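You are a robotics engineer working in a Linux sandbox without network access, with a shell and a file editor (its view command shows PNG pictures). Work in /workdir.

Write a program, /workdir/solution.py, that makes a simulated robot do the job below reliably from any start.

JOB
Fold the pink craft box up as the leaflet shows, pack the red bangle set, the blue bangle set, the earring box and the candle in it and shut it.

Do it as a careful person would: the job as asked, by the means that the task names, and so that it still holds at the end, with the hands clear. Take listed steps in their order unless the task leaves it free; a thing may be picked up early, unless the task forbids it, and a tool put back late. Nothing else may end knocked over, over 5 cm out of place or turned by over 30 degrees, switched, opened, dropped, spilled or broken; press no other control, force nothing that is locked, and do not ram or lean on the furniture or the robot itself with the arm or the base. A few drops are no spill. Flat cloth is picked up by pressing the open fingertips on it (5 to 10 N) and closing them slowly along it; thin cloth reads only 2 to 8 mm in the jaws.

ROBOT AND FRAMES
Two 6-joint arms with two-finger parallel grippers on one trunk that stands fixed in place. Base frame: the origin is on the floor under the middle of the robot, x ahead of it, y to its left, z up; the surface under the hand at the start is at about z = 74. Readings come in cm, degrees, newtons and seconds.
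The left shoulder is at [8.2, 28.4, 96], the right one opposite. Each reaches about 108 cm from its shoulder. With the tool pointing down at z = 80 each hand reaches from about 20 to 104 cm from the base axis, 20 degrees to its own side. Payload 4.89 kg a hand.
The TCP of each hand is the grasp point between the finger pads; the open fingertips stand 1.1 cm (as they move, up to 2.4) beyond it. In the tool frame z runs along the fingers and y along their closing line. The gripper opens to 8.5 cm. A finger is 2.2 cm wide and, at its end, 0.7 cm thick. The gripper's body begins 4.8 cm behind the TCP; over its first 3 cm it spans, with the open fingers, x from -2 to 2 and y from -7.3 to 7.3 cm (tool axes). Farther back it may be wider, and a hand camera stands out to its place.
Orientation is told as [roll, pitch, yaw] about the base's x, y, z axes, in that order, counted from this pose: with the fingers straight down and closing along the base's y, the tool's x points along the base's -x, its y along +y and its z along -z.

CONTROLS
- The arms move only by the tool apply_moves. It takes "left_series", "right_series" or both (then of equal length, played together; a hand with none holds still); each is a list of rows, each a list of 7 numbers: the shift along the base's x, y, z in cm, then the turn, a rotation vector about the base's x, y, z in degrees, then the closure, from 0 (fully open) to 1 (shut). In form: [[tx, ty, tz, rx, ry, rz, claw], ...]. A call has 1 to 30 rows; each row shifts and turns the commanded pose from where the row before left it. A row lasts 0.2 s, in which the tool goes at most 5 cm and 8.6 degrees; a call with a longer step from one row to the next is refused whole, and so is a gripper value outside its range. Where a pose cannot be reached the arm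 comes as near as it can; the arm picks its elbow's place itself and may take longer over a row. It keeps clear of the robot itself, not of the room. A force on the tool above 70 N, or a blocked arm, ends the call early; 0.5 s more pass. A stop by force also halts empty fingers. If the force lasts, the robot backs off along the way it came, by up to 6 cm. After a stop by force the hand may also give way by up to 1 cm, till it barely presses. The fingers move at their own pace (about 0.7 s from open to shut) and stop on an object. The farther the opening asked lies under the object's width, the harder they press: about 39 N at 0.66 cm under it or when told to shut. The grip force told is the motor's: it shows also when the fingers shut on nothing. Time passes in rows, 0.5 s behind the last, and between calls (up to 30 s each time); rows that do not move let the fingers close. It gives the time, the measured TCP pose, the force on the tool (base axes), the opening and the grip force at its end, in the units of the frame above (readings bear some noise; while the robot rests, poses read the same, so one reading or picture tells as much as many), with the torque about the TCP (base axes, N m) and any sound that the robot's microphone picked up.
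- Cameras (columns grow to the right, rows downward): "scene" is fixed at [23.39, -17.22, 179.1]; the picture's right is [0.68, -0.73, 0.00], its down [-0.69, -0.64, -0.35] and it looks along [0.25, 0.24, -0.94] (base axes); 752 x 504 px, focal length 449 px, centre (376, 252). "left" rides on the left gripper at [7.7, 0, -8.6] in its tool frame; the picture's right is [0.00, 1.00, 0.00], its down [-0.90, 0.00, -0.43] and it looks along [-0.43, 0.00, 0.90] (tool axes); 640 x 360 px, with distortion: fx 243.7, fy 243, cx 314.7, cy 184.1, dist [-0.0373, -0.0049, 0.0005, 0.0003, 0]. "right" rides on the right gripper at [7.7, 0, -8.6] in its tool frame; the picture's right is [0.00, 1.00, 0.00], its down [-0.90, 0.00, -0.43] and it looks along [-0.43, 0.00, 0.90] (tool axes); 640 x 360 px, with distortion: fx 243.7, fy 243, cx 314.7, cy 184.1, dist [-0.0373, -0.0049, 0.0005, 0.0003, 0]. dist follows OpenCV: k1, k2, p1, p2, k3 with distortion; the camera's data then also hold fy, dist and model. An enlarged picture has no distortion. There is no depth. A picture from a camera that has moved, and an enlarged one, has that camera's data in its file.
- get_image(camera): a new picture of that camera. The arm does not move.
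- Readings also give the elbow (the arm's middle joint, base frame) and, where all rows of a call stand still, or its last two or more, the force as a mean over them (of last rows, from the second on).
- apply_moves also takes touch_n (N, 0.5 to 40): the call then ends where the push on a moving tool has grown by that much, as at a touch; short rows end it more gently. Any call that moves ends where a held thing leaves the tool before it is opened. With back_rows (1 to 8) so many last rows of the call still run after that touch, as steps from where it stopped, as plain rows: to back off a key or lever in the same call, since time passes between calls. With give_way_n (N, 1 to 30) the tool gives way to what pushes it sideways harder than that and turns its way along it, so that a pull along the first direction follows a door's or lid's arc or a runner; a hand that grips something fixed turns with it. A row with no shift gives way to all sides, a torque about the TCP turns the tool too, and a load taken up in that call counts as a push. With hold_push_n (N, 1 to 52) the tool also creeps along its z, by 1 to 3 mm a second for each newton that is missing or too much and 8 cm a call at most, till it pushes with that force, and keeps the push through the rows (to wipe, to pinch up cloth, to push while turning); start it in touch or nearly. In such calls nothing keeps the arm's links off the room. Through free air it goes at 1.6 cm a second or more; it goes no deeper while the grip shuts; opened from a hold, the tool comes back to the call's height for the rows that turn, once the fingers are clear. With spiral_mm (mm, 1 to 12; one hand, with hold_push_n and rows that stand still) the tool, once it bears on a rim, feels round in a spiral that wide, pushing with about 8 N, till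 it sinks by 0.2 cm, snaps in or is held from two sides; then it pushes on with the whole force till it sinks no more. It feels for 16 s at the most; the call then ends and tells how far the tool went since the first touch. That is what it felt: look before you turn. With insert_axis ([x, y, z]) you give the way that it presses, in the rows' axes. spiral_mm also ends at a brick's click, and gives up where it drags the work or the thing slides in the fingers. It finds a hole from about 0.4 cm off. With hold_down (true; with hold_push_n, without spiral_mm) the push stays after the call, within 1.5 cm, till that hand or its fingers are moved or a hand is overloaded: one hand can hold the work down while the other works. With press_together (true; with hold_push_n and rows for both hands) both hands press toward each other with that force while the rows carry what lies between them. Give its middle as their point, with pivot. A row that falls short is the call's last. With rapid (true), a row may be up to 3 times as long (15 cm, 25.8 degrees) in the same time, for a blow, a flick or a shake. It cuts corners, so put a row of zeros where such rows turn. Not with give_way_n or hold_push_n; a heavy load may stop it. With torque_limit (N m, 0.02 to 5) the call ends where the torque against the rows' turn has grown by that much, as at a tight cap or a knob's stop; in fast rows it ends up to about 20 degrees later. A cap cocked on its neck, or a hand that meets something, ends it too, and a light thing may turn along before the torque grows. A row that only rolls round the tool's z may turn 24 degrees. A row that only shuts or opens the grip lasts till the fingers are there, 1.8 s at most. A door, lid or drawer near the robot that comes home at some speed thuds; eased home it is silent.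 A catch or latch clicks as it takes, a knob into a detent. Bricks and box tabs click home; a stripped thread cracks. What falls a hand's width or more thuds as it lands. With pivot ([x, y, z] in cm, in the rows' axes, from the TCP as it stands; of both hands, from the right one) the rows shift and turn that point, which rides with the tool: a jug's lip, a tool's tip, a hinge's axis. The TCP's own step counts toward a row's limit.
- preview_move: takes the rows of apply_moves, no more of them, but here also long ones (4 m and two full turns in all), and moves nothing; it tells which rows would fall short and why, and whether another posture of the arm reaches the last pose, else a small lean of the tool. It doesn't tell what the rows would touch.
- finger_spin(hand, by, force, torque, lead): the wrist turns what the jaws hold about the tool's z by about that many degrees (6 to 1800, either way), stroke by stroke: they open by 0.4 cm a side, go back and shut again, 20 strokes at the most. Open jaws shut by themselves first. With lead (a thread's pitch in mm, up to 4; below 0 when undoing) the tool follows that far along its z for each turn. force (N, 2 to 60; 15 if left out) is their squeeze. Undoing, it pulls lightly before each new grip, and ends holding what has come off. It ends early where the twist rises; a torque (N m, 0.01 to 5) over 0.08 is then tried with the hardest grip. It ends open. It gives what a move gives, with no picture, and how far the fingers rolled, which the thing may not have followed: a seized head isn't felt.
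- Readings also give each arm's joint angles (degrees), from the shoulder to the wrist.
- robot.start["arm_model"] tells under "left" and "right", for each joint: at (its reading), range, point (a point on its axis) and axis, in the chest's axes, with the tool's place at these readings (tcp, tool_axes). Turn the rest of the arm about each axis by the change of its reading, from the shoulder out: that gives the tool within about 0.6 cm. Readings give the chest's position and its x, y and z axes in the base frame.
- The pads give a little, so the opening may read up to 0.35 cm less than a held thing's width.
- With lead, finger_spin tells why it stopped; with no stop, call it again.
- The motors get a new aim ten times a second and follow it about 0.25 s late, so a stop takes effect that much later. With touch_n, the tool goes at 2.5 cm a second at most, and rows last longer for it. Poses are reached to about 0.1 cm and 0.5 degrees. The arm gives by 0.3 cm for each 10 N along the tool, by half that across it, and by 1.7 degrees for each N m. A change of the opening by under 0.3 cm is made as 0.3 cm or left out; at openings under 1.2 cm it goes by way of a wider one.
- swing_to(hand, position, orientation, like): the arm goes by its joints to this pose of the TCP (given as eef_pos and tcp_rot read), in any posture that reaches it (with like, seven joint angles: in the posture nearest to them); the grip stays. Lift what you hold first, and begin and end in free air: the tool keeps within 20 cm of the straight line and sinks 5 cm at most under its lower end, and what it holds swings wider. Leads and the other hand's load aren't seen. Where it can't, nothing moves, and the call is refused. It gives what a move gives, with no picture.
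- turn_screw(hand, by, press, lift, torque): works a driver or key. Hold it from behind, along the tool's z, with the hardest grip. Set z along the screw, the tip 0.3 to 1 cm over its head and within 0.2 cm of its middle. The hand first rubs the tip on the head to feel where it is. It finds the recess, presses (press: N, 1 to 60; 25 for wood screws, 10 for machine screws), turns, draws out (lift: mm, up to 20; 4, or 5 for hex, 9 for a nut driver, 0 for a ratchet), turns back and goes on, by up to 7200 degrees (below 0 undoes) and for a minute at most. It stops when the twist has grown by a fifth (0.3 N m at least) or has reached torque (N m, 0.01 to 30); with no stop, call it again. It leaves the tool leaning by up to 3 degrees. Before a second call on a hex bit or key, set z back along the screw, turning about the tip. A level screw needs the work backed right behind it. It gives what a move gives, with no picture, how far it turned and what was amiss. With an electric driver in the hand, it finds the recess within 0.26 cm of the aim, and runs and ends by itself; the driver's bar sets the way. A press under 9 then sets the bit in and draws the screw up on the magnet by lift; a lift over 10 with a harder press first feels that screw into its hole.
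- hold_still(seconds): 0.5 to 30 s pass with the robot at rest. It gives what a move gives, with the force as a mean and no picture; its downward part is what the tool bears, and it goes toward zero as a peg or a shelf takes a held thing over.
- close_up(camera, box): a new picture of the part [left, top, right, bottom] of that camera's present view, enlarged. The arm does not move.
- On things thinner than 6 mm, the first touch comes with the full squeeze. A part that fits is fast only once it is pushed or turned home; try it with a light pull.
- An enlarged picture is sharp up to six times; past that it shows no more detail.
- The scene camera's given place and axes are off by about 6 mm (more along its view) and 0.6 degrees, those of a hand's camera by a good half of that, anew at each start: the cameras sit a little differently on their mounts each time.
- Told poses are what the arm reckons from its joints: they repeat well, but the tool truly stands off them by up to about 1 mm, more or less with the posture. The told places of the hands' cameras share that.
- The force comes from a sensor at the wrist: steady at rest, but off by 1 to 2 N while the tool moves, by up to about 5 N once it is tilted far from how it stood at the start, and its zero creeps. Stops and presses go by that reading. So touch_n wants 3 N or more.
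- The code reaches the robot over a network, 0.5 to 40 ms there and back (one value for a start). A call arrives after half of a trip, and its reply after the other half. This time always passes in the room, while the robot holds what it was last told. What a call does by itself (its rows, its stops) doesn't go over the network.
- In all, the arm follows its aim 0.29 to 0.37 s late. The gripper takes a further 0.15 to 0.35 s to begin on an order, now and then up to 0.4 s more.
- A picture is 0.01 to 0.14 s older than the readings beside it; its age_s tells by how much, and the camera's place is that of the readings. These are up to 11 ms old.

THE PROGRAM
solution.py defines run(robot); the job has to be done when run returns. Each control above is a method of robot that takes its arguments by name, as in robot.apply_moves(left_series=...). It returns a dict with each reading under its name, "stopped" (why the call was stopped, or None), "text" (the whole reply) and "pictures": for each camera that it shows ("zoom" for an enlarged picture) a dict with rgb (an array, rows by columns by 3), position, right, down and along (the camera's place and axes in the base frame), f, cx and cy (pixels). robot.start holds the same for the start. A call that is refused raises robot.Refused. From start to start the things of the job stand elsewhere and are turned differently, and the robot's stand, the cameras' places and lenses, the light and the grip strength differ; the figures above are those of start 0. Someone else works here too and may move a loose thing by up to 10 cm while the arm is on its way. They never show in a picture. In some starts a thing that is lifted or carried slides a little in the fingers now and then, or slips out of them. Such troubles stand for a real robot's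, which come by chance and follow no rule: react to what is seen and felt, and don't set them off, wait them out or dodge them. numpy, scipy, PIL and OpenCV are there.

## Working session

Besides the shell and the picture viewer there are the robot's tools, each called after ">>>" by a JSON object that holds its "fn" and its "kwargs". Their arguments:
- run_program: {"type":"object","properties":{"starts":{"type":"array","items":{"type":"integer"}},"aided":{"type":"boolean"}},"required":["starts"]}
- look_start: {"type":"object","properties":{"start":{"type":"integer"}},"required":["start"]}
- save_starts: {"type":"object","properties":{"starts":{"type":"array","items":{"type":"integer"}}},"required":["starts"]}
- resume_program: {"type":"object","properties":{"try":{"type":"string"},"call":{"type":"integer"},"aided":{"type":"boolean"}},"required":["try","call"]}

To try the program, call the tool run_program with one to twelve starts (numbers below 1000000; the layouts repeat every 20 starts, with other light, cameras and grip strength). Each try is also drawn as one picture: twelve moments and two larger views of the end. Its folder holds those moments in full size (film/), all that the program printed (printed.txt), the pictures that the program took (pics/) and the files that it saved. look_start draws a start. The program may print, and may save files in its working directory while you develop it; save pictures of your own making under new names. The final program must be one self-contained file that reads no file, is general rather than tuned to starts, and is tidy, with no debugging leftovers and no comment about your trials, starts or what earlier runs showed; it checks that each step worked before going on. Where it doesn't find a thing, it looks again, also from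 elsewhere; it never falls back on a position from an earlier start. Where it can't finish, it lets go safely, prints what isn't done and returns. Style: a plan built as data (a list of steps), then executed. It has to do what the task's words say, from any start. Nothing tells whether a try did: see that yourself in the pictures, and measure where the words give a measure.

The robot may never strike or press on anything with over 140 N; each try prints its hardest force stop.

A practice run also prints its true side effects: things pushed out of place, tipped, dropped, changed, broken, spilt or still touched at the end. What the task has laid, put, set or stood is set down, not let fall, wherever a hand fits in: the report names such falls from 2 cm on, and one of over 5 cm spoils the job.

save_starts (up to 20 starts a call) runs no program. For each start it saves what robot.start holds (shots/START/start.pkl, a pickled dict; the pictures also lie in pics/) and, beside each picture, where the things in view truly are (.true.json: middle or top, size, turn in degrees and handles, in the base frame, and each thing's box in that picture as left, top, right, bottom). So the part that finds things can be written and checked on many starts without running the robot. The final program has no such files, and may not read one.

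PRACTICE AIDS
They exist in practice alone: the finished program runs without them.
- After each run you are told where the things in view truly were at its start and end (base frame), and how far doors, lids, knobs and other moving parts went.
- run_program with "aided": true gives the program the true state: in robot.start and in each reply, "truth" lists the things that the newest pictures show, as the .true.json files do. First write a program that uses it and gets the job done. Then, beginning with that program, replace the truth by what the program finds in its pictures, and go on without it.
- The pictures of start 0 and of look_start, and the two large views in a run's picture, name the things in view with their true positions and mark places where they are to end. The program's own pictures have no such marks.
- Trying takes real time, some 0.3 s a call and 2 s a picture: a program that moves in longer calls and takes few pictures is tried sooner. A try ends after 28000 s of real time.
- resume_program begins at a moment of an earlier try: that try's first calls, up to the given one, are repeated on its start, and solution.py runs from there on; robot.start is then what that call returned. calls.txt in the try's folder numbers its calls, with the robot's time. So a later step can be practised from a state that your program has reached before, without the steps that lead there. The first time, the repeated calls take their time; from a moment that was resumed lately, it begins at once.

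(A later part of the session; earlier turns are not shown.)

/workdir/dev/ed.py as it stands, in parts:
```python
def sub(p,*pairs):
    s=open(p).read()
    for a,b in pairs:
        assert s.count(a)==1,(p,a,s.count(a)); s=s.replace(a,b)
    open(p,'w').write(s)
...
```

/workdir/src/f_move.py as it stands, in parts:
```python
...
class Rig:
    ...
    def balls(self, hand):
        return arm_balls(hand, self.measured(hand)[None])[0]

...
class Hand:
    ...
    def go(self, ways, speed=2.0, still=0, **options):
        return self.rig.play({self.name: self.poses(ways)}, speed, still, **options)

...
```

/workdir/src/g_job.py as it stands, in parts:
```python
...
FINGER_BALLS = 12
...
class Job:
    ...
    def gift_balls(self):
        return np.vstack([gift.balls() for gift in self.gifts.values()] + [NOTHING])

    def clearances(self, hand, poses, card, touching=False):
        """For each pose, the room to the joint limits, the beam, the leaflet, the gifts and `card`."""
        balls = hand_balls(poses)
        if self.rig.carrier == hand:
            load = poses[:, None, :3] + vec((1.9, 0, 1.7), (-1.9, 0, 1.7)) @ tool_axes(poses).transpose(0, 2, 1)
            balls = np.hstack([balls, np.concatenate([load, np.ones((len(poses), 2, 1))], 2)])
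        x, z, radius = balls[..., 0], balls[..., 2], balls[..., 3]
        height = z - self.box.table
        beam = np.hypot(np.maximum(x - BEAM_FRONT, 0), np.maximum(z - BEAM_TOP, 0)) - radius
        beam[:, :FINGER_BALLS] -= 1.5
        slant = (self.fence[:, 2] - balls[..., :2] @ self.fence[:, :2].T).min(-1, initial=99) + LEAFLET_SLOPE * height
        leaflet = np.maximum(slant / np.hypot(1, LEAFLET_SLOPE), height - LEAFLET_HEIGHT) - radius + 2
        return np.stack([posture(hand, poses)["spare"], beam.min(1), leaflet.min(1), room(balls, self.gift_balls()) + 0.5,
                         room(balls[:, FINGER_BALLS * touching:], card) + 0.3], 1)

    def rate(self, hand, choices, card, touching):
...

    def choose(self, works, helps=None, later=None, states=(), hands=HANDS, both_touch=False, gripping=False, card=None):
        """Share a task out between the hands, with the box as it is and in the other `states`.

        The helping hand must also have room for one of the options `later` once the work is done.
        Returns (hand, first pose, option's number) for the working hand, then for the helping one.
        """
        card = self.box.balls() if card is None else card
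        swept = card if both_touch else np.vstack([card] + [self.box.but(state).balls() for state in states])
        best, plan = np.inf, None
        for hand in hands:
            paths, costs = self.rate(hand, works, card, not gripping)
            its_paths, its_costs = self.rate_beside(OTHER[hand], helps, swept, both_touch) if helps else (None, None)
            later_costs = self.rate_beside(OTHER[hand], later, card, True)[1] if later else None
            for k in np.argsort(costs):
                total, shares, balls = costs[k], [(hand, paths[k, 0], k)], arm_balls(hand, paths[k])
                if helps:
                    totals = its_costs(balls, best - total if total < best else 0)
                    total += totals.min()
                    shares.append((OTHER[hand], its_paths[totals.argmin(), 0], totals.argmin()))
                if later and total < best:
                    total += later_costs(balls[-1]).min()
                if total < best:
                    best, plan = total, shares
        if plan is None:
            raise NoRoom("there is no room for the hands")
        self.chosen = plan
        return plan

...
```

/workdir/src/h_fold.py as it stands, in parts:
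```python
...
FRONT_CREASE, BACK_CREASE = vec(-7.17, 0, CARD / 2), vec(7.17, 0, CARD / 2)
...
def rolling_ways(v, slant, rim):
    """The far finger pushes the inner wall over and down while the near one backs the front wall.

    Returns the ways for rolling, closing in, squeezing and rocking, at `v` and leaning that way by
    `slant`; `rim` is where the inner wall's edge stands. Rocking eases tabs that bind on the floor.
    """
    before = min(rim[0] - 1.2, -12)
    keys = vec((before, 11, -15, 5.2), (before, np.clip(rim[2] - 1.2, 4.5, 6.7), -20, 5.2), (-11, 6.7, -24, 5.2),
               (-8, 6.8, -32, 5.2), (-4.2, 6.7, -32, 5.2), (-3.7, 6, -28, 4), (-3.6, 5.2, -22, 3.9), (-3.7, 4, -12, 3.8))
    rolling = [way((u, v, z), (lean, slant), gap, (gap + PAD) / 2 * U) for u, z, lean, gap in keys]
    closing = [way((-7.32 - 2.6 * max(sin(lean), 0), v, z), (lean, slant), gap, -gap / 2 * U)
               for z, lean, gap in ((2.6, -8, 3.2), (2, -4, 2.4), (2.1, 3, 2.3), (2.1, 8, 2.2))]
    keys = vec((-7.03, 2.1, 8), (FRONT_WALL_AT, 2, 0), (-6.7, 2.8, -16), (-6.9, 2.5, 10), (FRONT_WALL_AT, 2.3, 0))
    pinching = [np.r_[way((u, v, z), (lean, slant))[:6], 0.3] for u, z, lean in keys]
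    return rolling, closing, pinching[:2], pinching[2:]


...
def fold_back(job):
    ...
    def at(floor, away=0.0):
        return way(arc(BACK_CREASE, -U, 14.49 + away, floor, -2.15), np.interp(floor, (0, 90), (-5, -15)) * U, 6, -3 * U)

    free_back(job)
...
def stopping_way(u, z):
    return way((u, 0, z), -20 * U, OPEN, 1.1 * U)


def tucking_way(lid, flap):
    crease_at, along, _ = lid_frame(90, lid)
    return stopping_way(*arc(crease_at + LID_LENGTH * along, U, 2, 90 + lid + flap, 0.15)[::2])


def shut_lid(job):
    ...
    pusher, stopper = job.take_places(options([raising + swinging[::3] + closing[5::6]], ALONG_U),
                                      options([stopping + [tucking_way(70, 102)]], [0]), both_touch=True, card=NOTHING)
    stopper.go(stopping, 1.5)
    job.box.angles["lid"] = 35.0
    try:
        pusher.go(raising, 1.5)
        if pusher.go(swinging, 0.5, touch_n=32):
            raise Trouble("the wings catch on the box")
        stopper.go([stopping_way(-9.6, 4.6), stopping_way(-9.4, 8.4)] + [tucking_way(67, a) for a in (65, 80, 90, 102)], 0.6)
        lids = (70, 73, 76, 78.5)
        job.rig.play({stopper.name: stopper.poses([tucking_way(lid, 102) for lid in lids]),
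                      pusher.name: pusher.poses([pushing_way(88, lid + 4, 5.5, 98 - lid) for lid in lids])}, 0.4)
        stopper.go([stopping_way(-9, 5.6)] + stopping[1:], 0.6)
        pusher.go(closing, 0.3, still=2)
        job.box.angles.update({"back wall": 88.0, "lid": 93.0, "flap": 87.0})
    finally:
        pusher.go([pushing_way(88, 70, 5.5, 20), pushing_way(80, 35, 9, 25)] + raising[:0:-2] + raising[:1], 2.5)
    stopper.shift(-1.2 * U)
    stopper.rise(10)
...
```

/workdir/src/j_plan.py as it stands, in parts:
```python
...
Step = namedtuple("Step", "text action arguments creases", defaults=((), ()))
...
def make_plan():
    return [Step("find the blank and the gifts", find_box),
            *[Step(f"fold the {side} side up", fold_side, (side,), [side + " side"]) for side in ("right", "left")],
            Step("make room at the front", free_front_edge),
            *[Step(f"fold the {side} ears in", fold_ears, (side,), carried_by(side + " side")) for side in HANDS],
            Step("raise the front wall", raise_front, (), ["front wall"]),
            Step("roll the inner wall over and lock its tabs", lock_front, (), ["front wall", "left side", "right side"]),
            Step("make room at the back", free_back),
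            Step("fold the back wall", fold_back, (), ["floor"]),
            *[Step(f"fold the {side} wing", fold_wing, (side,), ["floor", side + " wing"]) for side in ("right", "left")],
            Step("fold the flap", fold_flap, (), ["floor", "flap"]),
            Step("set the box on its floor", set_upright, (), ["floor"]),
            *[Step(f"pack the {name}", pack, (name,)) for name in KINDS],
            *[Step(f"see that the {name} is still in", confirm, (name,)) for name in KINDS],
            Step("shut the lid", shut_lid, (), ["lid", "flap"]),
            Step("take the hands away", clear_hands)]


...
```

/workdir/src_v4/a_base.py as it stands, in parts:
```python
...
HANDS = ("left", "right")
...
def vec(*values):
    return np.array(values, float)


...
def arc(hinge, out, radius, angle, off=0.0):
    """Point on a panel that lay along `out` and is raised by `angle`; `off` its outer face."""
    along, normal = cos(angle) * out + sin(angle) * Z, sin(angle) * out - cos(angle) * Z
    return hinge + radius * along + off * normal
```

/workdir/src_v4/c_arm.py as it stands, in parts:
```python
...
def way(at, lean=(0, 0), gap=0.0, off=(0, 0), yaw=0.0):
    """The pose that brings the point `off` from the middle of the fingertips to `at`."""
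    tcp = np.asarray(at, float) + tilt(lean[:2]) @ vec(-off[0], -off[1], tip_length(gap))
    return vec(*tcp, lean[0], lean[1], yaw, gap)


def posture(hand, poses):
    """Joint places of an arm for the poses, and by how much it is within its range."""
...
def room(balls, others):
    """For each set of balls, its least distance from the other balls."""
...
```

```bash
cd /workdir && python - <<'E'
exec(open('dev/ed.py').read())
sub('src/g_job.py',
('''        return np.stack([posture(hand, poses)["spare"], beam.min(1), leaflet.min(1), room(balls, self.gift_balls()) + 0.5,
                         room(balls[:, FINGER_BALLS * touching:], card) + 0.3], 1)
''','''        return np.c_[posture(hand, poses)["spare"], beam.min(1), leaflet.min(1),
                     room(balls, self.gift_balls()) + 0.5, room(balls[:, FINGER_BALLS * touching:], card) + 0.3]
'''),
('''    def choose(self, works, helps=None, later=None, states=(), hands=HANDS, both_touch=False, gripping=False, card=None):
''','''    def choose(self, works, helps=None, later=None, states=(), hands=HANDS, both_touch=False, gripping=False,
               card=None):
'''))
sub('src/h_fold.py',
('''    keys = vec((before, 11, -15, 5.2), (before, np.clip(rim[2] - 1.2, 4.5, 6.7), -20, 5.2), (-11, 6.7, -24, 5.2),
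               (-8, 6.8, -32, 5.2), (-4.2, 6.7, -32, 5.2), (-3.7, 6, -28, 4), (-3.6, 5.2, -22, 3.9), (-3.7, 4, -12, 3.8))
''','''    keys = vec((before, 11, -15, 5.2), (before, np.clip(rim[2] - 1.2, 4.5, 6.7), -20, 5.2),
               (-11, 6.7, -24, 5.2), (-8, 6.8, -32, 5.2), (-4.2, 6.7, -32, 5.2),
               (-3.7, 6, -28, 4), (-3.6, 5.2, -22, 3.9), (-3.7, 4, -12, 3.8))
'''),
('''        return way(arc(BACK_CREASE, -U, 14.49 + away, floor, -2.15), np.interp(floor, (0, 90), (-5, -15)) * U, 6, -3 * U)
''','''        lean = np.interp(floor, (0, 90), (-5, -15))
        return way(arc(BACK_CREASE, -U, 14.49 + away, floor, -2.15), lean * U, 6, -3 * U)
'''),
('''        stopper.go([stopping_way(-9.6, 4.6), stopping_way(-9.4, 8.4)] + [tucking_way(67, a) for a in (65, 80, 90, 102)], 0.6)
''','''        stopper.go([stopping_way(-9.6, 4.6), stopping_way(-9.4, 8.4)]
                   + [tucking_way(67, flap) for flap in (65, 80, 90, 102)], 0.6)
'''))
sub('src/j_plan.py',
('''    return [Step("find the blank and the gifts", find_box),
            *[Step(f"fold the {side} side up", fold_side, (side,), [side + " side"]) for side in ("right", "left")],
''','''    sides = ("right", "left")
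    return [Step("find the blank and the gifts", find_box),
            *[Step(f"fold the {side} side up", fold_side, (side,), [side + " side"]) for side in sides],
'''),
('Step("roll the inner wall over and lock its tabs", lock_front','Step("roll the inner wall over and lock it", lock_front'),
('''["floor", side + " wing"]) for side in ("right", "left")],''','''["floor", side + " wing"]) for side in sides],'''))
E
awk 'length>120{print FILENAME":"FNR": "$0}' src/*.py; cp -r src src_v5; python dev/mk.py
```

```text
(no output)
```

>>> {"fn": "run_program", "kwargs": {"starts": [54,43,58,41,47,45,49,51,52,53,55,57], "aided": true}}

```text
start 54: the program ran to its end; ended at 442 s after 242 calls; force stops 0; side effects: none; picture: runs/060_start54/film.png
truly, at the start (base frame, cm): pink craft box middle [44.6, 8.8, 74.1], turned -129.0 degrees; bangle set middle [31.4, 25.5, 74.9], turned -123.0 degrees; pink craft box inside top [44.7, 8.7, 74.3], turned -129.0 degrees; bangle set middle [53.5, -24.3, 74.9], turned -10.0 degrees; earring box middle [52.2, 26.4, 74.9], turned -78.0 degrees; candle middle [34.9, -19.0, 74.9], turned 169.0 degrees; pink craft box left side middle [51.1, 16.9, 74.1], turned to 0.0 degrees (shut 90.0, open 0.0); pink craft box left back ear middle [58.4, 11.0, 74.1], turned to 0.0 degrees (shut 90.0, open 0.0); pink craft box left front ear middle [43.6, 23.0, 74.1], turned to -0.0 degrees (shut 90.0, open 0.0); pink craft box right lid wing middle [53.1, -10.2, 74.1], turned to 0.0 degrees (shut 90.0, open 0.0); pink craft box left lid wing middle [64.9, 4.4, 74.1], turned to 0.0 degrees (shut 90.0, open 0.0); pink craft box lid flap middle [65.4, -8.1, 74.1], turned to 0.0 degrees (shut 90.0, open 0.0); pink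 craft box lid middle [58.8, -2.7, 74.1], turned to 0.0 degrees (shut 90.0, open 0.0); pink craft box back wall middle [51.9, 2.9, 74.1], turned to -0.0 degrees (shut 90.0, open 0.0); pink craft box front wall middle [37.2, 14.7, 74.1], turned to -0.0 degrees (shut 90.0, open 0.0); craft box leaflet middle [85.2, 5.5, 87.3], turned -90.0 degrees
truly, at the end (base frame, cm): pink craft box middle [42.4, 11.6, 74.1], turned -129.0 degrees; bangle set middle [31.4, 25.5, 74.9], turned -123.0 degrees; pink craft box inside top [42.5, 11.5, 74.3], turned -129.0 degrees; bangle set middle [53.5, -24.3, 74.9], turned -10.0 degrees; earring box middle [52.2, 26.4, 74.9], turned -78.0 degrees; candle middle [34.9, -19.0, 74.9], turned 169.0 degrees; pink craft box lid flap middle [59.3, -2.0, 86.1], turned to 59.4 degrees (shut 90.0, open 0.0); pink craft box right side middle [37.3, 5.2, 76.4], turned to 90.7 degrees (shut 90.0, open 0.0); pink craft box right front ear middle [33.8, 11.7, 76.4], turned to 89.6 degrees (shut 90.0, open 0.0); pink craft box wall top middle [37.0, 15.8, 78.7], turned to 89.8 degrees (shut 90.0, open 0.0); pink craft box inner wall middle [37.3, 15.6, 76.4], turned to 89.3 degrees (shut 90.0, open 0.0); pink craft box front wall middle [36.8, 16.0, 76.4], turned to 89.4 degrees (shut 90.0, open 0.0); pink craft box right back ear middle [44.3, 2.9, 76.4], turned to 87.3 degrees (shut 90.0, open 0.0); pink craft box lid middle [55.2, 1.3, 80.5], turned to -0.1 degrees (shut 90.0, open 0.0); pink craft box left lid wing middle [59.3, 7.7, 82.0], turned to 93.5 degrees (shut 90.0, open 0.0); pink craft box right lid wing middle [49.9, -4.1, 82.0], turned to 94.1 degrees (shut 90.0, open 0.0)
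truly, parts that move: pink craft box left side turns from 90 (shut) to 0 (open) degrees: 0 at the start, 0 to 139 on the way, 90.3 at the end; pink craft box left back ear turns from 90 (shut) to 0 (open) degrees: 0 at the start, -9 to 154.6 on the way, 87.2 at the end; pink craft box left front ear turns from 90 (shut) to 0 (open) degrees: -0 at the start, -9 to 127.9 on the way, 89.6 at the end; pink craft box right lid wing turns from 90 (shut) to 0 (open) degrees: 0 at the start, 0 to 172 on the way, 94.1 at the end; pink craft box left lid wing turns from 90 (shut) to 0 (open) degrees: 0 at the start, 0 to 171.5 on the way, 93.5 at the end; pink craft box lid flap turns from 90 (shut) to 0 (open) degrees: 0 at the start, 0 to 114.8 on the way, 59.4 at the end; pink craft box lid turns from 90 (shut) to 0 (open) degrees: 0 at the start, -0.2 to 3.6 on the way, -0.1 at the end; pink craft box back wall turns from 90 (shut) to 0 (open) degrees: -0 at the start, -0.9 to 90.6 on the way, 34.7 at the end
 *step.arguments):
       ~~~~~~~^^^^^^^^^^^^^^^^^^^^^^^^^^^^^^^^^^^^^^^^^^^^^^
  File "solution.py", line 1729, in attempt
    action(job, *arguments)
    ~~~~~~^^^^^^^^^^^^^^^^^
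  File "solution.py", line 1830, in action
    try: step.action(job,*a)
         ~~~~~~~~~~~^^^^^^^^
  File "solution.py", line 1420, in set_upright
    move_box(job)
    ~~~~~~~~^^^^^
  File "solution.py", line 1213, in move_box
    job.look(*["floor"] * (job.box.angles["back wall"] > 20))
              ~~~~~~~~~~^~~~~~~~~~~~~~~~~~~~~~~~~~~~~~~~~~~~
TypeError: can't multiply sequence by non-int of type 'numpy.bool'

start 43: the program ran to its end; ended at 430 s after 253 calls; force stops 0; side effects: none; picture: runs/060_start43/film.png
truly, at the start (base frame, cm): pink craft box middle [38.8, 6.6, 74.1], turned -105.0 degrees; bangle set middle [34.2, 27.6, 74.9], turned -141.0 degrees; pink craft box inside top [39.0, 6.5, 74.3], turned -105.0 degrees; bangle set middle [44.4, -16.6, 74.9], turned -22.0 degrees; earring box middle [60.4, 20.3, 74.9], turned 67.0 degrees; candle middle [32.7, -16.4, 74.9], turned -57.0 degrees; pink craft box left back ear middle [50.5, 14.2, 74.1], turned to 0.0 degrees (shut 90.0, open 0.0); pink craft box left side middle [41.5, 16.6, 74.1], turned to 0.0 degrees (shut 90.0, open 0.0); pink craft box left lid wing middle [59.2, 10.8, 74.1], turned to 0.0 degrees (shut 90.0, open 0.0); pink craft box right lid wing middle [54.3, -7.3, 74.1], turned to 0.0 degrees (shut 90.0, open 0.0); pearl coil middle [55.6, -33.4, 74.5], turned 170.0 degrees; pearl coil middle [49.0, -33.4, 74.5], turned 40.0 degrees; pink craft box right back ear middle [45.2, -5.9, 74.1], turned to 0.0 degrees (shut 90.0, open 0.0); pearl coil middle [42.4, -33.4, 74.5], turned 110.0 degrees; pink craft box left front ear middle [32.2, 19.1, 74.1], turned to -0.0 degrees (shut 90.0, open 0.0); pink craft box back wall middle [47.9, 4.1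, 74.1], turned to -0.0 degrees (shut 90.0, open 0.0)
truly, at the end (base frame, cm): pink craft box middle [35.5, 8.0, 74.1], turned -105.0 degrees; bangle set middle [34.2, 27.6, 74.9], turned -141.0 degrees; pink craft box inside top [35.7, 7.9, 74.3], turned -105.0 degrees; bangle set middle [44.4, -16.6, 74.9], turned -22.0 degrees; earring box middle [60.4, 20.3, 74.9], turned 67.0 degrees; candle middle [32.7, -16.4, 74.9], turned -57.0 degrees; pink craft box lid flap middle [56.5, 2.2, 86.1], turned to 58.5 degrees (shut 90.0, open 0.0); pink craft box left side middle [37.7, 15.8, 76.4], turned to 91.1 degrees (shut 90.0, open 0.0); pink craft box wall top middle [28.9, 9.8, 78.6], turned to 91.9 degrees (shut 90.0, open 0.0); pink craft box inner wall middle [29.3, 9.7, 76.4], turned to 87.2 degrees (shut 90.0, open 0.0); pink craft box front wall middle [28.6, 9.9, 76.4], turned to 89.4 degrees (shut 90.0, open 0.0); pink craft box left back ear middle [43.7, 11.5, 76.3], turned to 87.6 degrees (shut 90.0, open 0.0); pink craft box lid middle [51.3, 3.7, 80.5], turned to -0.1 degrees (shut 90.0, open 0.0); pink craft box right lid wing middle [48.6, -3.5, 82.0], turned to 94.1 degrees (shut 90.0, open 0.0); pink craft box left lid wing middle [52.6, 11.2, 82.0], turned to 93.9 degrees (shut 90.0, open 0.0); pink craft box right front ear middle [27.5, 4.7, 76.3], turned to 89.6 degrees (shut 90.0, open 0.0)
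truly, parts that move: pink craft box left back ear turns from 90 (shut) to 0 (open) degrees: 0 at the start, -9.3 to 155.5 on the way, 87.6 at the end; pink craft box left side turns from 90 (shut) to 0 (open) degrees: 0 at the start, 0 to 139.2 on the way, 91.1 at the end; pink craft box left lid wing turns from 90 (shut) to 0 (open) degrees: 0 at the start, 0 to 172 on the way, 93.9 at the end; pink craft box right lid wing turns from 90 (shut) to 0 (open) degrees: 0 at the start, 0 to 172 on the way, 94.1 at the end; pink craft box right back ear turns from 90 (shut) to 0 (open) degrees: 0 at the start, -9.4 to 152.6 on the way, 87 at the end; pink craft box left front ear turns from 90 (shut) to 0 (open) degrees: -0 at the start, -9.3 to 128.7 on the way, 89.6 at the end; pink craft box back wall turns from 90 (shut) to 0 (open) degrees: -0 at the start, -0.5 to 90.6 on the way, 34.7 at the end; pink craft box front wall turns from 90 (shut) to 0 (open) degrees: -0 at the start, -0.1 to 90.8 on the way, 89.4 at the end
 *step.arguments):
       ~~~~~~~^^^^^^^^^^^^^^^^^^^^^^^^^^^^^^^^^^^^^^^^^^^^^^
  File "solution.py", line 1729, in attempt
    action(job, *arguments)
    ~~~~~~^^^^^^^^^^^^^^^^^
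  File "solution.py", line 1830, in action
    try: step.action(job,*a)
         ~~~~~~~~~~~^^^^^^^^
  File "solution.py", line 1420, in set_upright
    move_box(job)
    ~~~~~~~~^^^^^
  File "solution.py", line 1213, in move_box
    job.look(*["floor"] * (job.box.angles["back wall"] > 20))
              ~~~~~~~~~~^~~~~~~~~~~~~~~~~~~~~~~~~~~~~~~~~~~~
TypeError: can't multiply sequence by non-int of type 'numpy.bool'

start 58: the program ran to its end; ended at 449 s after 252 calls; force stops 0; side effects: none; picture: runs/060_start58/film.png
truly, at the start (base frame, cm): pink craft box middle [37.6, 5.6, 74.1], turned -121.0 degrees; bangle set middle [27.3, 27.2, 74.9], turned -147.0 degrees; pink craft box inside top [37.8, 5.5, 74.3], turned -121.0 degrees; bangle set middle [45.9, -25.1, 74.9], turned -2.0 degrees; earring box middle [47.1, 28.0, 74.9], turned 50.0 degrees; candle middle [29.9, -17.0, 74.9], turned 104.0 degrees; pink craft box lid flap middle [60.6, -8.1, 74.1], turned to 0.0 degrees (shut 90.0, open 0.0); pink craft box right lid wing middle [48.8, -12.0, 74.1], turned to 0.0 degrees (shut 90.0, open 0.0); pink craft box lid middle [53.4, -3.8, 74.1], turned to 0.0 degrees (shut 90.0, open 0.0); craft box leaflet middle [79.7, 3.1, 87.3], turned -90.0 degrees; pearl coil middle [50.6, -33.4, 74.5], turned 170.0 degrees; pink craft box left lid wing middle [58.4, 4.1, 74.1], turned to 0.0 degrees (shut 90.0, open 0.0); pink craft box right back ear middle [40.4, -8.2, 74.1], turned to 0.0 degrees (shut 90.0, open 0.0); pink craft box back wall middle [45.7, 0.7, 74.1], turned to -0.0 degrees (shut 90.0, open 0.0); pearl coil middle [44.0, -33.4, 74.5], turned 40.0 degrees; pearl coil middle [50.6, -40.0, 74.5], turned -80.0 degrees
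truly, at the end (base frame, cm): pink craft box middle [34.5, 7.8, 74.1], turned -120.0 degrees; bangle set middle [27.3, 27.2, 74.9], turned -147.0 degrees; pink craft box inside top [34.7, 7.7, 74.3], turned -120.0 degrees; bangle set middle [45.9, -25.1, 74.9], turned -2.0 degrees; earring box middle [47.1, 28.0, 74.9], turned 50.0 degrees; candle middle [29.9, -17.0, 74.9], turned 104.0 degrees; pink craft box lid flap middle [53.4, -3.0, 86.1], turned to 58.1 degrees (shut 90.0, open 0.0); pink craft box left side middle [38.6, 14.8, 76.4], turned to 90.6 degrees (shut 90.0, open 0.0); pink craft box wall top middle [28.6, 11.2, 78.6], turned to 91.8 degrees (shut 90.0, open 0.0); pink craft box inner wall middle [28.9, 11.0, 76.4], turned to 87.3 degrees (shut 90.0, open 0.0); pink craft box front wall middle [28.3, 11.4, 76.4], turned to 89.4 degrees (shut 90.0, open 0.0); pink craft box left back ear middle [43.3, 9.2, 76.4], turned to 87.3 degrees (shut 90.0, open 0.0); pink craft box lid middle [48.7, -0.4, 80.5], turned to -0.1 degrees (shut 90.0, open 0.0); pink craft box left lid wing middle [51.8, 6.6, 82.0], turned to 94.1 degrees (shut 90.0, open 0.0); pink craft box right lid wing middle [44.3, -6.6, 82.0], turned to 94.1 degrees (shut 90.0, open 0.0); pink craft box right front ear middle [26.0, 6.6, 76.3], turned to 89.6 degrees (shut 90.0, open 0.0)
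truly, parts that move: pink craft box lid flap turns from 90 (shut) to 0 (open) degrees: 0 at the start, 0 to 112.4 on the way, 58.1 at the end; pink craft box right lid wing turns from 90 (shut) to 0 (open) degrees: 0 at the start, 0 to 172 on the way, 94.1 at the end; pink craft box lid turns from 90 (shut) to 0 (open) degrees: 0 at the start, -0.2 to 4 on the way, -0.1 at the end; pink craft box left lid wing turns from 90 (shut) to 0 (open) degrees: 0 at the start, 0 to 172 on the way, 94.1 at the end; pink craft box right back ear turns from 90 (shut) to 0 (open) degrees: 0 at the start, -9.2 to 154.4 on the way, 87.2 at the end; pink craft box back wall turns from 90 (shut) to 0 (open) degrees: -0 at the start, -0.2 to 90.6 on the way, 34.7 at the end; pink craft box left front ear turns from 90 (shut) to 0 (open) degrees: -0 at the start, -9.8 to 127 on the way, 89.6 at the end; pink craft box left side turns from 90 (shut) to 0 (open) degrees: 0 at the start, 0 to 139.4 on the way, 90.6 at the end
 *step.arguments):
       ~~~~~~~^^^^^^^^^^^^^^^^^^^^^^^^^^^^^^^^^^^^^^^^^^^^^^
  File "solution.py", line 1729, in attempt
    action(job, *arguments)
    ~~~~~~^^^^^^^^^^^^^^^^^
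  File "solution.py", line 1830, in action
    try: step.action(job,*a)
         ~~~~~~~~~~~^^^^^^^^
  File "solution.py", line 1420, in set_upright
    move_box(job)
    ~~~~~~~~^^^^^
  File "solution.py", line 1213, in move_box
    job.look(*["floor"] * (job.box.angles["back wall"] > 20))
              ~~~~~~~~~~^~~~~~~~~~~~~~~~~~~~~~~~~~~~~~~~~~~~
TypeError: can't multiply sequence by non-int of type 'numpy.bool'

start 41: the program ran to its end; ended at 445 s after 243 calls; force stops 0; side effects: none; picture: runs/060_start41/film.png
truly, at the start (base frame, cm): pink craft box middle [52.0, -4.5, 74.1], turned -52.0 degrees; bangle set middle [34.7, 10.6, 74.9], turned -149.0 degrees; pink craft box inside top [52.1, -4.4, 74.3], turned -52.0 degrees; bangle set middle [74.4, -8.1, 74.9], turned -34.0 degrees; earring box middle [47.0, 18.8, 74.9], turned 150.0 degrees; candle middle [67.8, -16.0, 74.9], turned 177.0 degrees; craft box leaflet middle [84.8, 28.2, 87.3], turned -45.0 degrees; pink craft box left lid wing middle [60.7, 14.4, 74.1], turned to 0.0 degrees (shut 90.0, open 0.0); pink craft box lid flap middle [73.0, 12.1, 74.1], turned to 0.0 degrees (shut 90.0, open 0.0); pink craft box right front ear middle [50.9, -18.7, 74.1], turned to -0.0 degrees (shut 90.0, open 0.0); pink craft box left back ear middle [52.9, 9.4, 74.1], turned to 0.0 degrees (shut 90.0, open 0.0); pink craft box lid middle [66.3, 6.8, 74.1], turned to -0.0 degrees (shut 90.0, open 0.0); pink craft box inner wall middle [40.6, -13.6, 74.1], turned to -0.0 degrees (shut 90.0, open 0.0); pink craft box wall top middle [42.6, -12.0, 74.1], turned to -0.0 degrees (shut 90.0, open 0.0); pink craft box right side middle [58.5, -12.7, 74.1], turned to 0.0 degrees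 (shut 90.0, open 0.0); pink craft box front wall middle [44.6, -10.4, 74.1], turned to -0.0 degrees (shut 90.0, open 0.0)
truly, at the end (base frame, cm): pink craft box middle [49.8, -7.3, 74.1], turned -51.0 degrees; bangle set middle [34.7, 10.6, 74.9], turned -149.0 degrees; pink craft box inside top [49.9, -7.2, 74.3], turned -51.0 degrees; bangle set middle [74.4, -8.1, 74.9], turned -34.0 degrees; earring box middle [47.0, 18.8, 74.9], turned 150.0 degrees; candle middle [67.8, -16.0, 74.9], turned 177.0 degrees; pink craft box lid flap middle [66.6, 6.3, 86.1], turned to 58.8 degrees (shut 90.0, open 0.0); pink craft box left side middle [44.6, -1.0, 76.4], turned to 90.0 degrees (shut 90.0, open 0.0); pink craft box left front ear middle [41.1, -7.5, 76.4], turned to 89.6 degrees (shut 90.0, open 0.0); pink craft box wall top middle [44.4, -11.6, 78.7], turned to 89.2 degrees (shut 90.0, open 0.0); pink craft box inner wall middle [44.7, -11.4, 76.4], turned to 89.9 degrees (shut 90.0, open 0.0); pink craft box front wall middle [44.2, -11.8, 76.4], turned to 89.3 degrees (shut 90.0, open 0.0); pink craft box left back ear middle [51.6, 1.4, 76.4], turned to 88.0 degrees (shut 90.0, open 0.0); pink craft box lid middle [62.5, 3.0, 80.5], turned to -0.2 degrees (shut 90.0, open 0.0); pink craft box left lid wing middle [57.1, 8.4, 82.1], turned to 93.8 degrees (shut 90.0, open 0.0); pink craft box right lid wing middle [66.7, -3.4, 82.1], turned to 92.5 degrees (shut 90.0, open 0.0)
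truly, parts that move: pink craft box left lid wing turns from 90 (shut) to 0 (open) degrees: 0 at the start, 0 to 172 on the way, 93.8 at the end; pink craft box lid flap turns from 90 (shut) to 0 (open) degrees: 0 at the start, 0 to 113.6 on the way, 58.8 at the end; pink craft box right front ear turns from 90 (shut) to 0 (open) degrees: -0 at the start, -7.1 to 126.2 on the way, 89.6 at the end; pink craft box left back ear turns from 90 (shut) to 0 (open) degrees: 0 at the start, -11.5 to 157.2 on the way, 88 at the end; pink craft box lid turns from 90 (shut) to 0 (open) degrees: -0 at the start, -0.2 to 2.7 on the way, -0.2 at the end; pink craft box inner wall turns from 90 (shut) to 0 (open) degrees: -0 at the start, -0.1 to 135.7 on the way, 89.9 at the end; pink craft box wall top turns from 90 (shut) to 0 (open) degrees: -0 at the start, -0 to 91.3 on the way, 89.2 at the end; pink craft box right side turns from 90 (shut) to 0 (open) degrees: 0 at the start, 0 to 138.1 on the way, 89.1 at the end
 *step.arguments):
       ~~~~~~~^^^^^^^^^^^^^^^^^^^^^^^^^^^^^^^^^^^^^^^^^^^^^^
  File "solution.py", line 1729, in attempt
    action(job, *arguments)
    ~~~~~~^^^^^^^^^^^^^^^^^
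  File "solution.py", line 1830, in action
    try: step.action(job,*a)
         ~~~~~~~~~~~^^^^^^^^
  File "solution.py", line 1420, in set_upright
    move_box(job)
    ~~~~~~~~^^^^^
  File "solution.py", line 1213, in move_box
    job.look(*["floor"] * (job.box.angles["back wall"] > 20))
              ~~~~~~~~~~^~~~~~~~~~~~~~~~~~~~~~~~~~~~~~~~~~~~
TypeError: can't multiply sequence by non-int of type 'numpy.bool'

start 47: the program ran to its end; ended at 461 s after 259 calls; force stops 1, the hardest at 70 N; side effects: none; picture: runs/060_start47/film.png
truly, at the start (base frame, cm): pink craft box middle [38.2, 10.6, 74.1], turned -92.0 degrees; bangle set middle [30.7, 28.5, 74.9], turned -72.0 degrees; pink craft box inside top [38.4, 10.6, 74.3], turned -92.0 degrees; bangle set middle [50.8, -7.8, 74.9], turned -13.0 degrees; earring box middle [39.4, 33.0, 74.9], turned -44.0 degrees; candle middle [54.6, -17.5, 74.9], turned 8.0 degrees; pink craft box right lid wing middle [56.5, 0.6, 74.1], turned to 0.0 degrees (shut 90.0, open 0.0); pink craft box right back ear middle [47.2, -0.1, 74.1], turned to 0.0 degrees (shut 90.0, open 0.0); pink craft box left lid wing middle [57.1, 19.4, 74.1], turned to 0.0 degrees (shut 90.0, open 0.0); pink craft box lid middle [56.5, 10.0, 74.1], turned to 0.0 degrees (shut 90.0, open 0.0); pink craft box left back ear middle [47.9, 20.7, 74.1], turned to 0.0 degrees (shut 90.0, open 0.0); pink craft box right side middle [37.9, 0.2, 74.1], turned to 0.0 degrees (shut 90.0, open 0.0); pearl coil middle [50.6, -28.4, 74.5], turned 170.0 degrees; pink craft box back wall middle [47.6, 10.3, 74.1], turned to -0.0 degrees (shut 90.0, open 0.0); pink craft box lid flap middle [65.0, 9.7, 74.1], turned to 0.0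 degrees (shut 90.0, open 0.0); craft box leaflet middle [79.9, 10.0, 87.3], turned -90.0 degrees
truly, at the end (base frame, cm): pink craft box middle [34.8, 10.9, 74.1], turned -92.0 degrees; bangle set middle [30.7, 28.5, 74.9], turned -72.0 degrees; pink craft box inside top [35.0, 10.9, 74.3], turned -92.0 degrees; bangle set middle [50.8, -7.8, 74.9], turned -13.0 degrees; earring box middle [39.4, 33.0, 74.9], turned -44.0 degrees; candle middle [54.6, -17.5, 74.9], turned 8.0 degrees; pink craft box left side middle [35.0, 19.1, 76.4], turned to 89.4 degrees (shut 90.0, open 0.0); pink craft box lid flap middle [56.3, 10.3, 86.3], turned to 58.3 degrees (shut 90.0, open 0.0); pink craft box wall top middle [27.9, 11.2, 78.6], turned to 91.5 degrees (shut 90.0, open 0.0); pink craft box inner wall middle [28.3, 11.1, 76.4], turned to 87.6 degrees (shut 90.0, open 0.0); pink craft box front wall middle [27.6, 11.2, 76.4], turned to 89.4 degrees (shut 90.0, open 0.0); pink craft box left back ear middle [42.0, 16.4, 76.4], turned to 85.8 degrees (shut 90.0, open 0.0); pink craft box lid middle [51.0, 10.4, 80.6], turned to -0.1 degrees (shut 90.0, open 0.0); pink craft box left lid wing middle [50.5, 18.0, 82.2], turned to 94.3 degrees (shut 90.0, open 0.0); pink craft box right lid wing middle [50.0, 2.9, 82.2], turned to 94.3 degrees (shut 90.0, open 0.0); craft box leaflet middle [79.9, 10.0, 87.3], turned -90.0 degrees
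truly, parts that move: pink craft box right lid wing turns from 90 (shut) to 0 (open) degrees: 0 at the start, 0 to 172 on the way, 94.3 at the end; pink craft box right back ear turns from 90 (shut) to 0 (open) degrees: 0 at the start, -11.9 to 154.6 on the way, 86.9 at the end; pink craft box left lid wing turns from 90 (shut) to 0 (open) degrees: 0 at the start, 0 to 172 on the way, 94.3 at the end; pink craft box lid turns from 90 (shut) to 0 (open) degrees: 0 at the start, -0.7 to 4.3 on the way, -0.1 at the end; pink craft box left back ear turns from 90 (shut) to 0 (open) degrees: 0 at the start, -11.9 to 152 on the way, 85.8 at the end; pink craft box right side turns from 90 (shut) to 0 (open) degrees: 0 at the start, 0 to 140.4 on the way, 89.6 at the end; pink craft box back wall turns from 90 (shut) to 0 (open) degrees: -0 at the start, -0.1 to 90.6 on the way, 35.6 at the end; pink craft box lid flap turns from 90 (shut) to 0 (open) degrees: 0 at the start, 0 to 112.4 on the way, 58.3 at the end
roll the inner wall over and lock it: stopped in row 5 (left hand): the force on the tool passed its limit at 70 N (the readings are from after the stop)
 *step.arguments):
       ~~~~~~~^^^^^^^^^^^^^^^^^^^^^^^^^^^^^^^^^^^^^^^^^^^^^^
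  File "solution.py", line 1729, in attempt
    action(job, *arguments)
    ~~~~~~^^^^^^^^^^^^^^^^^
  File "solution.py", line 1830, in action
    try: step.action(job,*a)
         ~~~~~~~~~~~^^^^^^^^
  File "solution.py", line 1420, in set_upright
    move_box(job)
    ~~~~~~~~^^^^^
  File "solution.py", line 1213, in move_box
    job.look(*["floor"] * (job.box.angles["back wall"] > 20))
              ~~~~~~~~~~^~~~~~~~~~~~~~~~~~~~~~~~~~~~~~~~~~~~
TypeError: can't multiply sequence by non-int of type 'numpy.bool'

start 45: the program ran to its end; ended at 527 s after 291 calls; force stops 1, the hardest at 70 N; side effects: none; picture: runs/060_start45/film.png
truly, at the start (base frame, cm): pink craft box middle [49.8, -9.0, 74.1], turned -87.0 degrees; bangle set middle [35.6, 11.1, 74.9], turned -89.0 degrees; pink craft box inside top [50.0, -9.0, 74.3], turned -87.0 degrees; bangle set middle [57.1, -31.7, 74.9], turned 58.0 degrees; earring box middle [67.0, 12.1, 74.9], turned -125.0 degrees; candle middle [45.9, -32.7, 74.9], turned 6.0 degrees; pearl coil middle [60.6, -48.4, 74.5], turned 170.0 degrees; pearl coil middle [54.0, -48.4, 74.5], turned 40.0 degrees; pearl coil middle [60.6, -55.0, 74.5], turned -80.0 degrees; pink craft box right back ear middle [59.8, -18.9, 74.1], turned to 0.0 degrees (shut 90.0, open 0.0); pink craft box left back ear middle [58.5, 1.9, 74.1], turned to 0.0 degrees (shut 90.0, open 0.0); pink craft box left lid wing middle [67.8, 1.4, 74.1], turned to 0.0 degrees (shut 90.0, open 0.0); pearl coil middle [47.4, -48.4, 74.5], turned 110.0 degrees; pink craft box right lid wing middle [68.9, -17.3, 74.1], turned to 0.0 degrees (shut 90.0, open 0.0); pearl coil middle [54.0, -55.0, 74.5], turned -150.0 degrees; pink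 craft box right side middle [50.4, -19.4, 74.1], turned to 0.0 degrees (shut 90.0, open 0.0)
truly, at the end (base frame, cm): pink craft box middle [46.7, -9.5, 74.1], turned -89.0 degrees; bangle set middle [35.6, 11.1, 74.9], turned -89.0 degrees; pink craft box inside top [46.9, -9.5, 74.3], turned -89.0 degrees; bangle set middle [57.1, -31.7, 74.9], turned 58.0 degrees; earring box middle [67.0, 12.1, 74.9], turned -125.0 degrees; candle middle [45.9, -32.7, 74.9], turned 6.0 degrees; pink craft box right side middle [46.9, -17.7, 76.4], turned to 89.9 degrees (shut 90.0, open 0.0); pink craft box wall top middle [39.9, -9.7, 78.7], turned to 80.5 degrees (shut 90.0, open 0.0); pink craft box inner wall middle [40.3, -9.7, 76.5], turned to 98.4 degrees (shut 90.0, open 0.0); pink craft box front wall middle [39.5, -9.7, 76.4], turned to 89.4 degrees (shut 90.0, open 0.0); pink craft box right back ear middle [53.8, -15.0, 76.4], turned to 86.4 degrees (shut 90.0, open 0.0); pink craft box back wall middle [55.7, -9.3, 75.5], turned to 35.7 degrees (shut 90.0, open 0.0); pink craft box right lid wing middle [62.4, -16.8, 82.2], turned to 94.2 degrees (shut 90.0, open 0.0); pink craft box left side middle [46.6, -1.3, 76.4], turned to 88.7 degrees (shut 90.0, open 0.0); pink craft box left back ear middle [53.6, -3.7, 76.4], turned to 86.6 degrees (shut 90.0, open 0.0); pink craft box lid middle [63.0, -9.2, 80.7], turned to -0.1 degrees (shut 90.0, open 0.0)
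truly, parts that move: pink craft box right back ear turns from 90 (shut) to 0 (open) degrees: 0 at the start, -7.5 to 153.1 on the way, 86.4 at the end; pink craft box left back ear turns from 90 (shut) to 0 (open) degrees: 0 at the start, -9.4 to 153.8 on the way, 86.6 at the end; pink craft box left lid wing turns from 90 (shut) to 0 (open) degrees: 0 at the start, 0 to 170.7 on the way, 93.2 at the end; pink craft box right lid wing turns from 90 (shut) to 0 (open) degrees: 0 at the start, 0 to 172 on the way, 94.2 at the end; pink craft box right side turns from 90 (shut) to 0 (open) degrees: 0 at the start, 0 to 138.3 on the way, 89.9 at the end; pink craft box right front ear turns from 90 (shut) to 0 (open) degrees: -0 at the start, -7.5 to 128.1 on the way, 89.6 at the end; pink craft box front wall turns from 90 (shut) to 0 (open) degrees: -0 at the start, -0 to 90.8 on the way, 89.4 at the end; pink craft box wall top turns from 90 (shut) to 0 (open) degrees: -0 at the start, -0 to 82.9 on the way, 80.5 at the end
roll the inner wall over and lock it: stopped in row 6 (left hand): the force on the tool passed its limit at 70 N (the readings are from after the stop)
look again: the box is not seen where it should be
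roll the inner wall over and lock it: the box is not seen where it should be
 *step.arguments):
       ~~~~~~~^^^^^^^^^^^^^^^^^^^^^^^^^^^^^^^^^^^^^^^^^^^^^^
  File "solution.py", line 1729, in attempt
    action(job, *arguments)
    ~~~~~~^^^^^^^^^^^^^^^^^
  File "solution.py", line 1830, in action
    try: step.action(job,*a)
         ~~~~~~~~~~~^^^^^^^^
  File "solution.py", line 1420, in set_upright
    move_box(job)
    ~~~~~~~~^^^^^
  File "solution.py", line 1213, in move_box
    job.look(*["floor"] * (job.box.angles["back wall"] > 20))
              ~~~~~~~~~~^~~~~~~~~~~~~~~~~~~~~~~~~~~~~~~~~~~~
TypeError: can't multiply sequence by non-int of type 'numpy.bool'

start 49: the program ran to its end; ended at 430 s after 238 calls; force stops 0; side effects: none; picture: runs/060_start49/film.png
truly, at the start (base frame, cm): pink craft box middle [45.6, -1.5, 74.1], turned -73.0 degrees; bangle set middle [33.3, 15.7, 74.9], turned 16.0 degrees; pink craft box inside top [45.7, -1.4, 74.3], turned -73.0 degrees; bangle set middle [57.4, -24.8, 74.9], turned -82.0 degrees; earring box middle [62.2, 21.2, 74.9], turned -14.0 degrees; candle middle [44.2, -23.0, 74.9], turned 147.0 degrees; pink craft box left back ear middle [51.5, 11.2, 74.1], turned to 0.0 degrees (shut 90.0, open 0.0); pink craft box left lid wing middle [60.6, 13.0, 74.1], turned to 0.0 degrees (shut 90.0, open 0.0); pink craft box left side middle [42.5, 8.5, 74.1], turned to 0.0 degrees (shut 90.0, open 0.0); pearl coil middle [55.6, -43.4, 74.5], turned 170.0 degrees; pearl coil middle [49.0, -43.4, 74.5], turned 40.0 degrees; pink craft box back wall middle [54.6, 1.3, 74.1], turned to -0.0 degrees (shut 90.0, open 0.0); pink craft box lid middle [63.1, 3.9, 74.1], turned to 0.0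 degrees (shut 90.0, open 0.0); pearl coil middle [55.6, -50.0, 74.5], turned -80.0 degrees; pearl coil middle [42.4, -43.4, 74.5], turned 110.0 degrees; pearl coil middle [49.0, -50.0, 74.5], turned -150.0 degrees
truly, at the end (base frame, cm): pink craft box middle [42.6, -2.6, 74.1], turned -73.0 degrees; bangle set middle [33.3, 15.7, 74.9], turned 16.0 degrees; pink craft box inside top [42.7, -2.5, 74.3], turned -73.0 degrees; bangle set middle [57.4, -24.8, 74.9], turned -82.0 degrees; earring box middle [62.2, 21.2, 74.9], turned -14.0 degrees; candle middle [44.2, -23.0, 74.9], turned 147.0 degrees; pink craft box lid flap middle [63.2, 3.9, 86.2], turned to 58.8 degrees (shut 90.0, open 0.0); pink craft box right side middle [45.0, -10.4, 76.4], turned to 89.9 degrees (shut 90.0, open 0.0); pink craft box wall top middle [36.0, -4.6, 78.6], turned to 91.6 degrees (shut 90.0, open 0.0); pink craft box inner wall middle [36.4, -4.5, 76.4], turned to 87.5 degrees (shut 90.0, open 0.0); pink craft box front wall middle [35.7, -4.7, 76.4], turned to 89.4 degrees (shut 90.0, open 0.0); pink craft box right back ear middle [50.9, -5.9, 76.4], turned to 86.4 degrees (shut 90.0, open 0.0); pink craft box lid middle [58.1, 2.3, 80.6], turned to -0.1 degrees (shut 90.0, open 0.0); pink craft box right lid wing middle [59.7, -5.2, 82.1], turned to 94.2 degrees (shut 90.0, open 0.0); pink craft box left lid wing middle [55.1, 9.3, 82.1], turned to 93.7 degrees (shut 90.0, open 0.0); pink craft box left front ear middle [34.5, 0.4, 76.4], turned to 89.6 degrees (shut 90.0, open 0.0)
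truly, parts that move: pink craft box left back ear turns from 90 (shut) to 0 (open) degrees: 0 at the start, -9.2 to 152.2 on the way, 86.8 at the end; pink craft box left lid wing turns from 90 (shut) to 0 (open) degrees: 0 at the start, 0 to 172 on the way, 93.7 at the end; pink craft box left side turns from 90 (shut) to 0 (open) degrees: 0 at the start, 0 to 139.1 on the way, 89.8 at the end; pink craft box back wall turns from 90 (shut) to 0 (open) degrees: -0 at the start, -0.4 to 90.6 on the way, 35.3 at the end; pink craft box lid turns from 90 (shut) to 0 (open) degrees: 0 at the start, -0.2 to 3.4 on the way, -0.1 at the end; pink craft box left front ear turns from 90 (shut) to 0 (open) degrees: -0 at the start, -9.2 to 127.1 on the way, 89.6 at the end; pink craft box right front ear turns from 90 (shut) to 0 (open) degrees: -0 at the start, -8.9 to 126.5 on the way, 89.6 at the end; pink craft box right side turns from 90 (shut) to 0 (open) degrees: 0 at the start, 0 to 139 on the way, 89.9 at the end
 *step.arguments):
       ~~~~~~~^^^^^^^^^^^^^^^^^^^^^^^^^^^^^^^^^^^^^^^^^^^^^^
  File "solution.py", line 1729, in attempt
    action(job, *arguments)
    ~~~~~~^^^^^^^^^^^^^^^^^
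  File "solution.py", line 1830, in action
    try: step.action(job,*a)
         ~~~~~~~~~~~^^^^^^^^
  File "solution.py", line 1420, in set_upright
    move_box(job)
    ~~~~~~~~^^^^^
  File "solution.py", line 1213, in move_box
    job.look(*["floor"] * (job.box.angles["back wall"] > 20))
              ~~~~~~~~~~^~~~~~~~~~~~~~~~~~~~~~~~~~~~~~~~~~~~
TypeError: can't multiply sequence by non-int of type 'numpy.bool'

start 51: the program ran to its end; ended at 434 s after 240 calls; force stops 0; side effects: none; picture: runs/060_start51/film.png
truly, at the start (base frame, cm): pink craft box middle [45.1, -3.6, 74.1], turned -62.0 degrees; bangle set middle [41.8, 24.1, 74.9], turned -2.0 degrees; pink craft box inside top [45.2, -3.6, 74.3], turned -62.0 degrees; bangle set middle [68.4, -28.2, 74.9], turned 19.0 degrees; earring box middle [50.7, 23.1, 74.9], turned 168.0 degrees; candle middle [53.4, -22.3, 74.9], turned 169.0 degrees; pearl coil middle [54.0, -38.4, 74.5], turned 40.0 degrees; pearl coil middle [47.4, -38.4, 74.5], turned 110.0 degrees; pearl coil middle [60.6, -38.4, 74.5], turned 170.0 degrees; pink craft box left lid wing middle [57.1, 13.4, 74.1], turned to 0.0 degrees (shut 90.0, open 0.0); pearl coil middle [40.8, -38.4, 74.5], turned -50.0 degrees; pearl coil middle [54.0, -45.0, 74.5], turned -150.0 degrees; pearl coil middle [47.4, -45.0, 74.5], turned 5.0 degrees; pink craft box right front ear middle [41.4, -17.4, 74.1], turned to -0.0 degrees (shut 90.0, open 0.0); pink craft box right side middle [50.0, -12.8, 74.1], turned to 0.0 degrees (shut 90.0, open 0.0); pearl coil middle [60.6, -45.0, 74.5], turned -80.0 degrees
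truly, at the end (base frame, cm): pink craft box middle [42.4, -5.7, 74.1], turned -61.0 degrees; bangle set middle [41.8, 24.1, 74.9], turned -2.0 degrees; pink craft box inside top [42.6, -5.6, 74.3], turned -61.0 degrees; bangle set middle [68.4, -28.2, 74.9], turned 19.0 degrees; earring box middle [50.7, 23.1, 74.9], turned 168.0 degrees; candle middle [53.4, -22.3, 74.9], turned 169.0 degrees; pink craft box lid flap middle [61.4, 4.6, 86.2], turned to 59.6 degrees (shut 90.0, open 0.0); pink craft box right side middle [46.3, -12.9, 76.4], turned to 89.3 degrees (shut 90.0, open 0.0); pink craft box wall top middle [36.4, -9.0, 78.7], turned to 78.6 degrees (shut 90.0, open 0.0); pink craft box inner wall middle [36.7, -8.8, 76.6], turned to 100.3 degrees (shut 90.0, open 0.0); pink craft box front wall middle [36.1, -9.1, 76.4], turned to 89.5 degrees (shut 90.0, open 0.0); pink craft box right back ear middle [51.2, -7.4, 76.4], turned to 87.4 degrees (shut 90.0, open 0.0); pink craft box lid middle [56.7, 2.0, 80.6], turned to -0.1 degrees (shut 90.0, open 0.0); pink craft box right lid wing middle [59.7, -5.0, 82.1], turned to 92.9 degrees (shut 90.0, open 0.0); pink craft box left lid wing middle [52.5, 8.4, 82.1], turned to 94.3 degrees (shut 90.0, open 0.0); pink craft box left front ear middle [33.9, -4.3, 76.5], turned to 89.6 degrees (shut 90.0, open 0.0)
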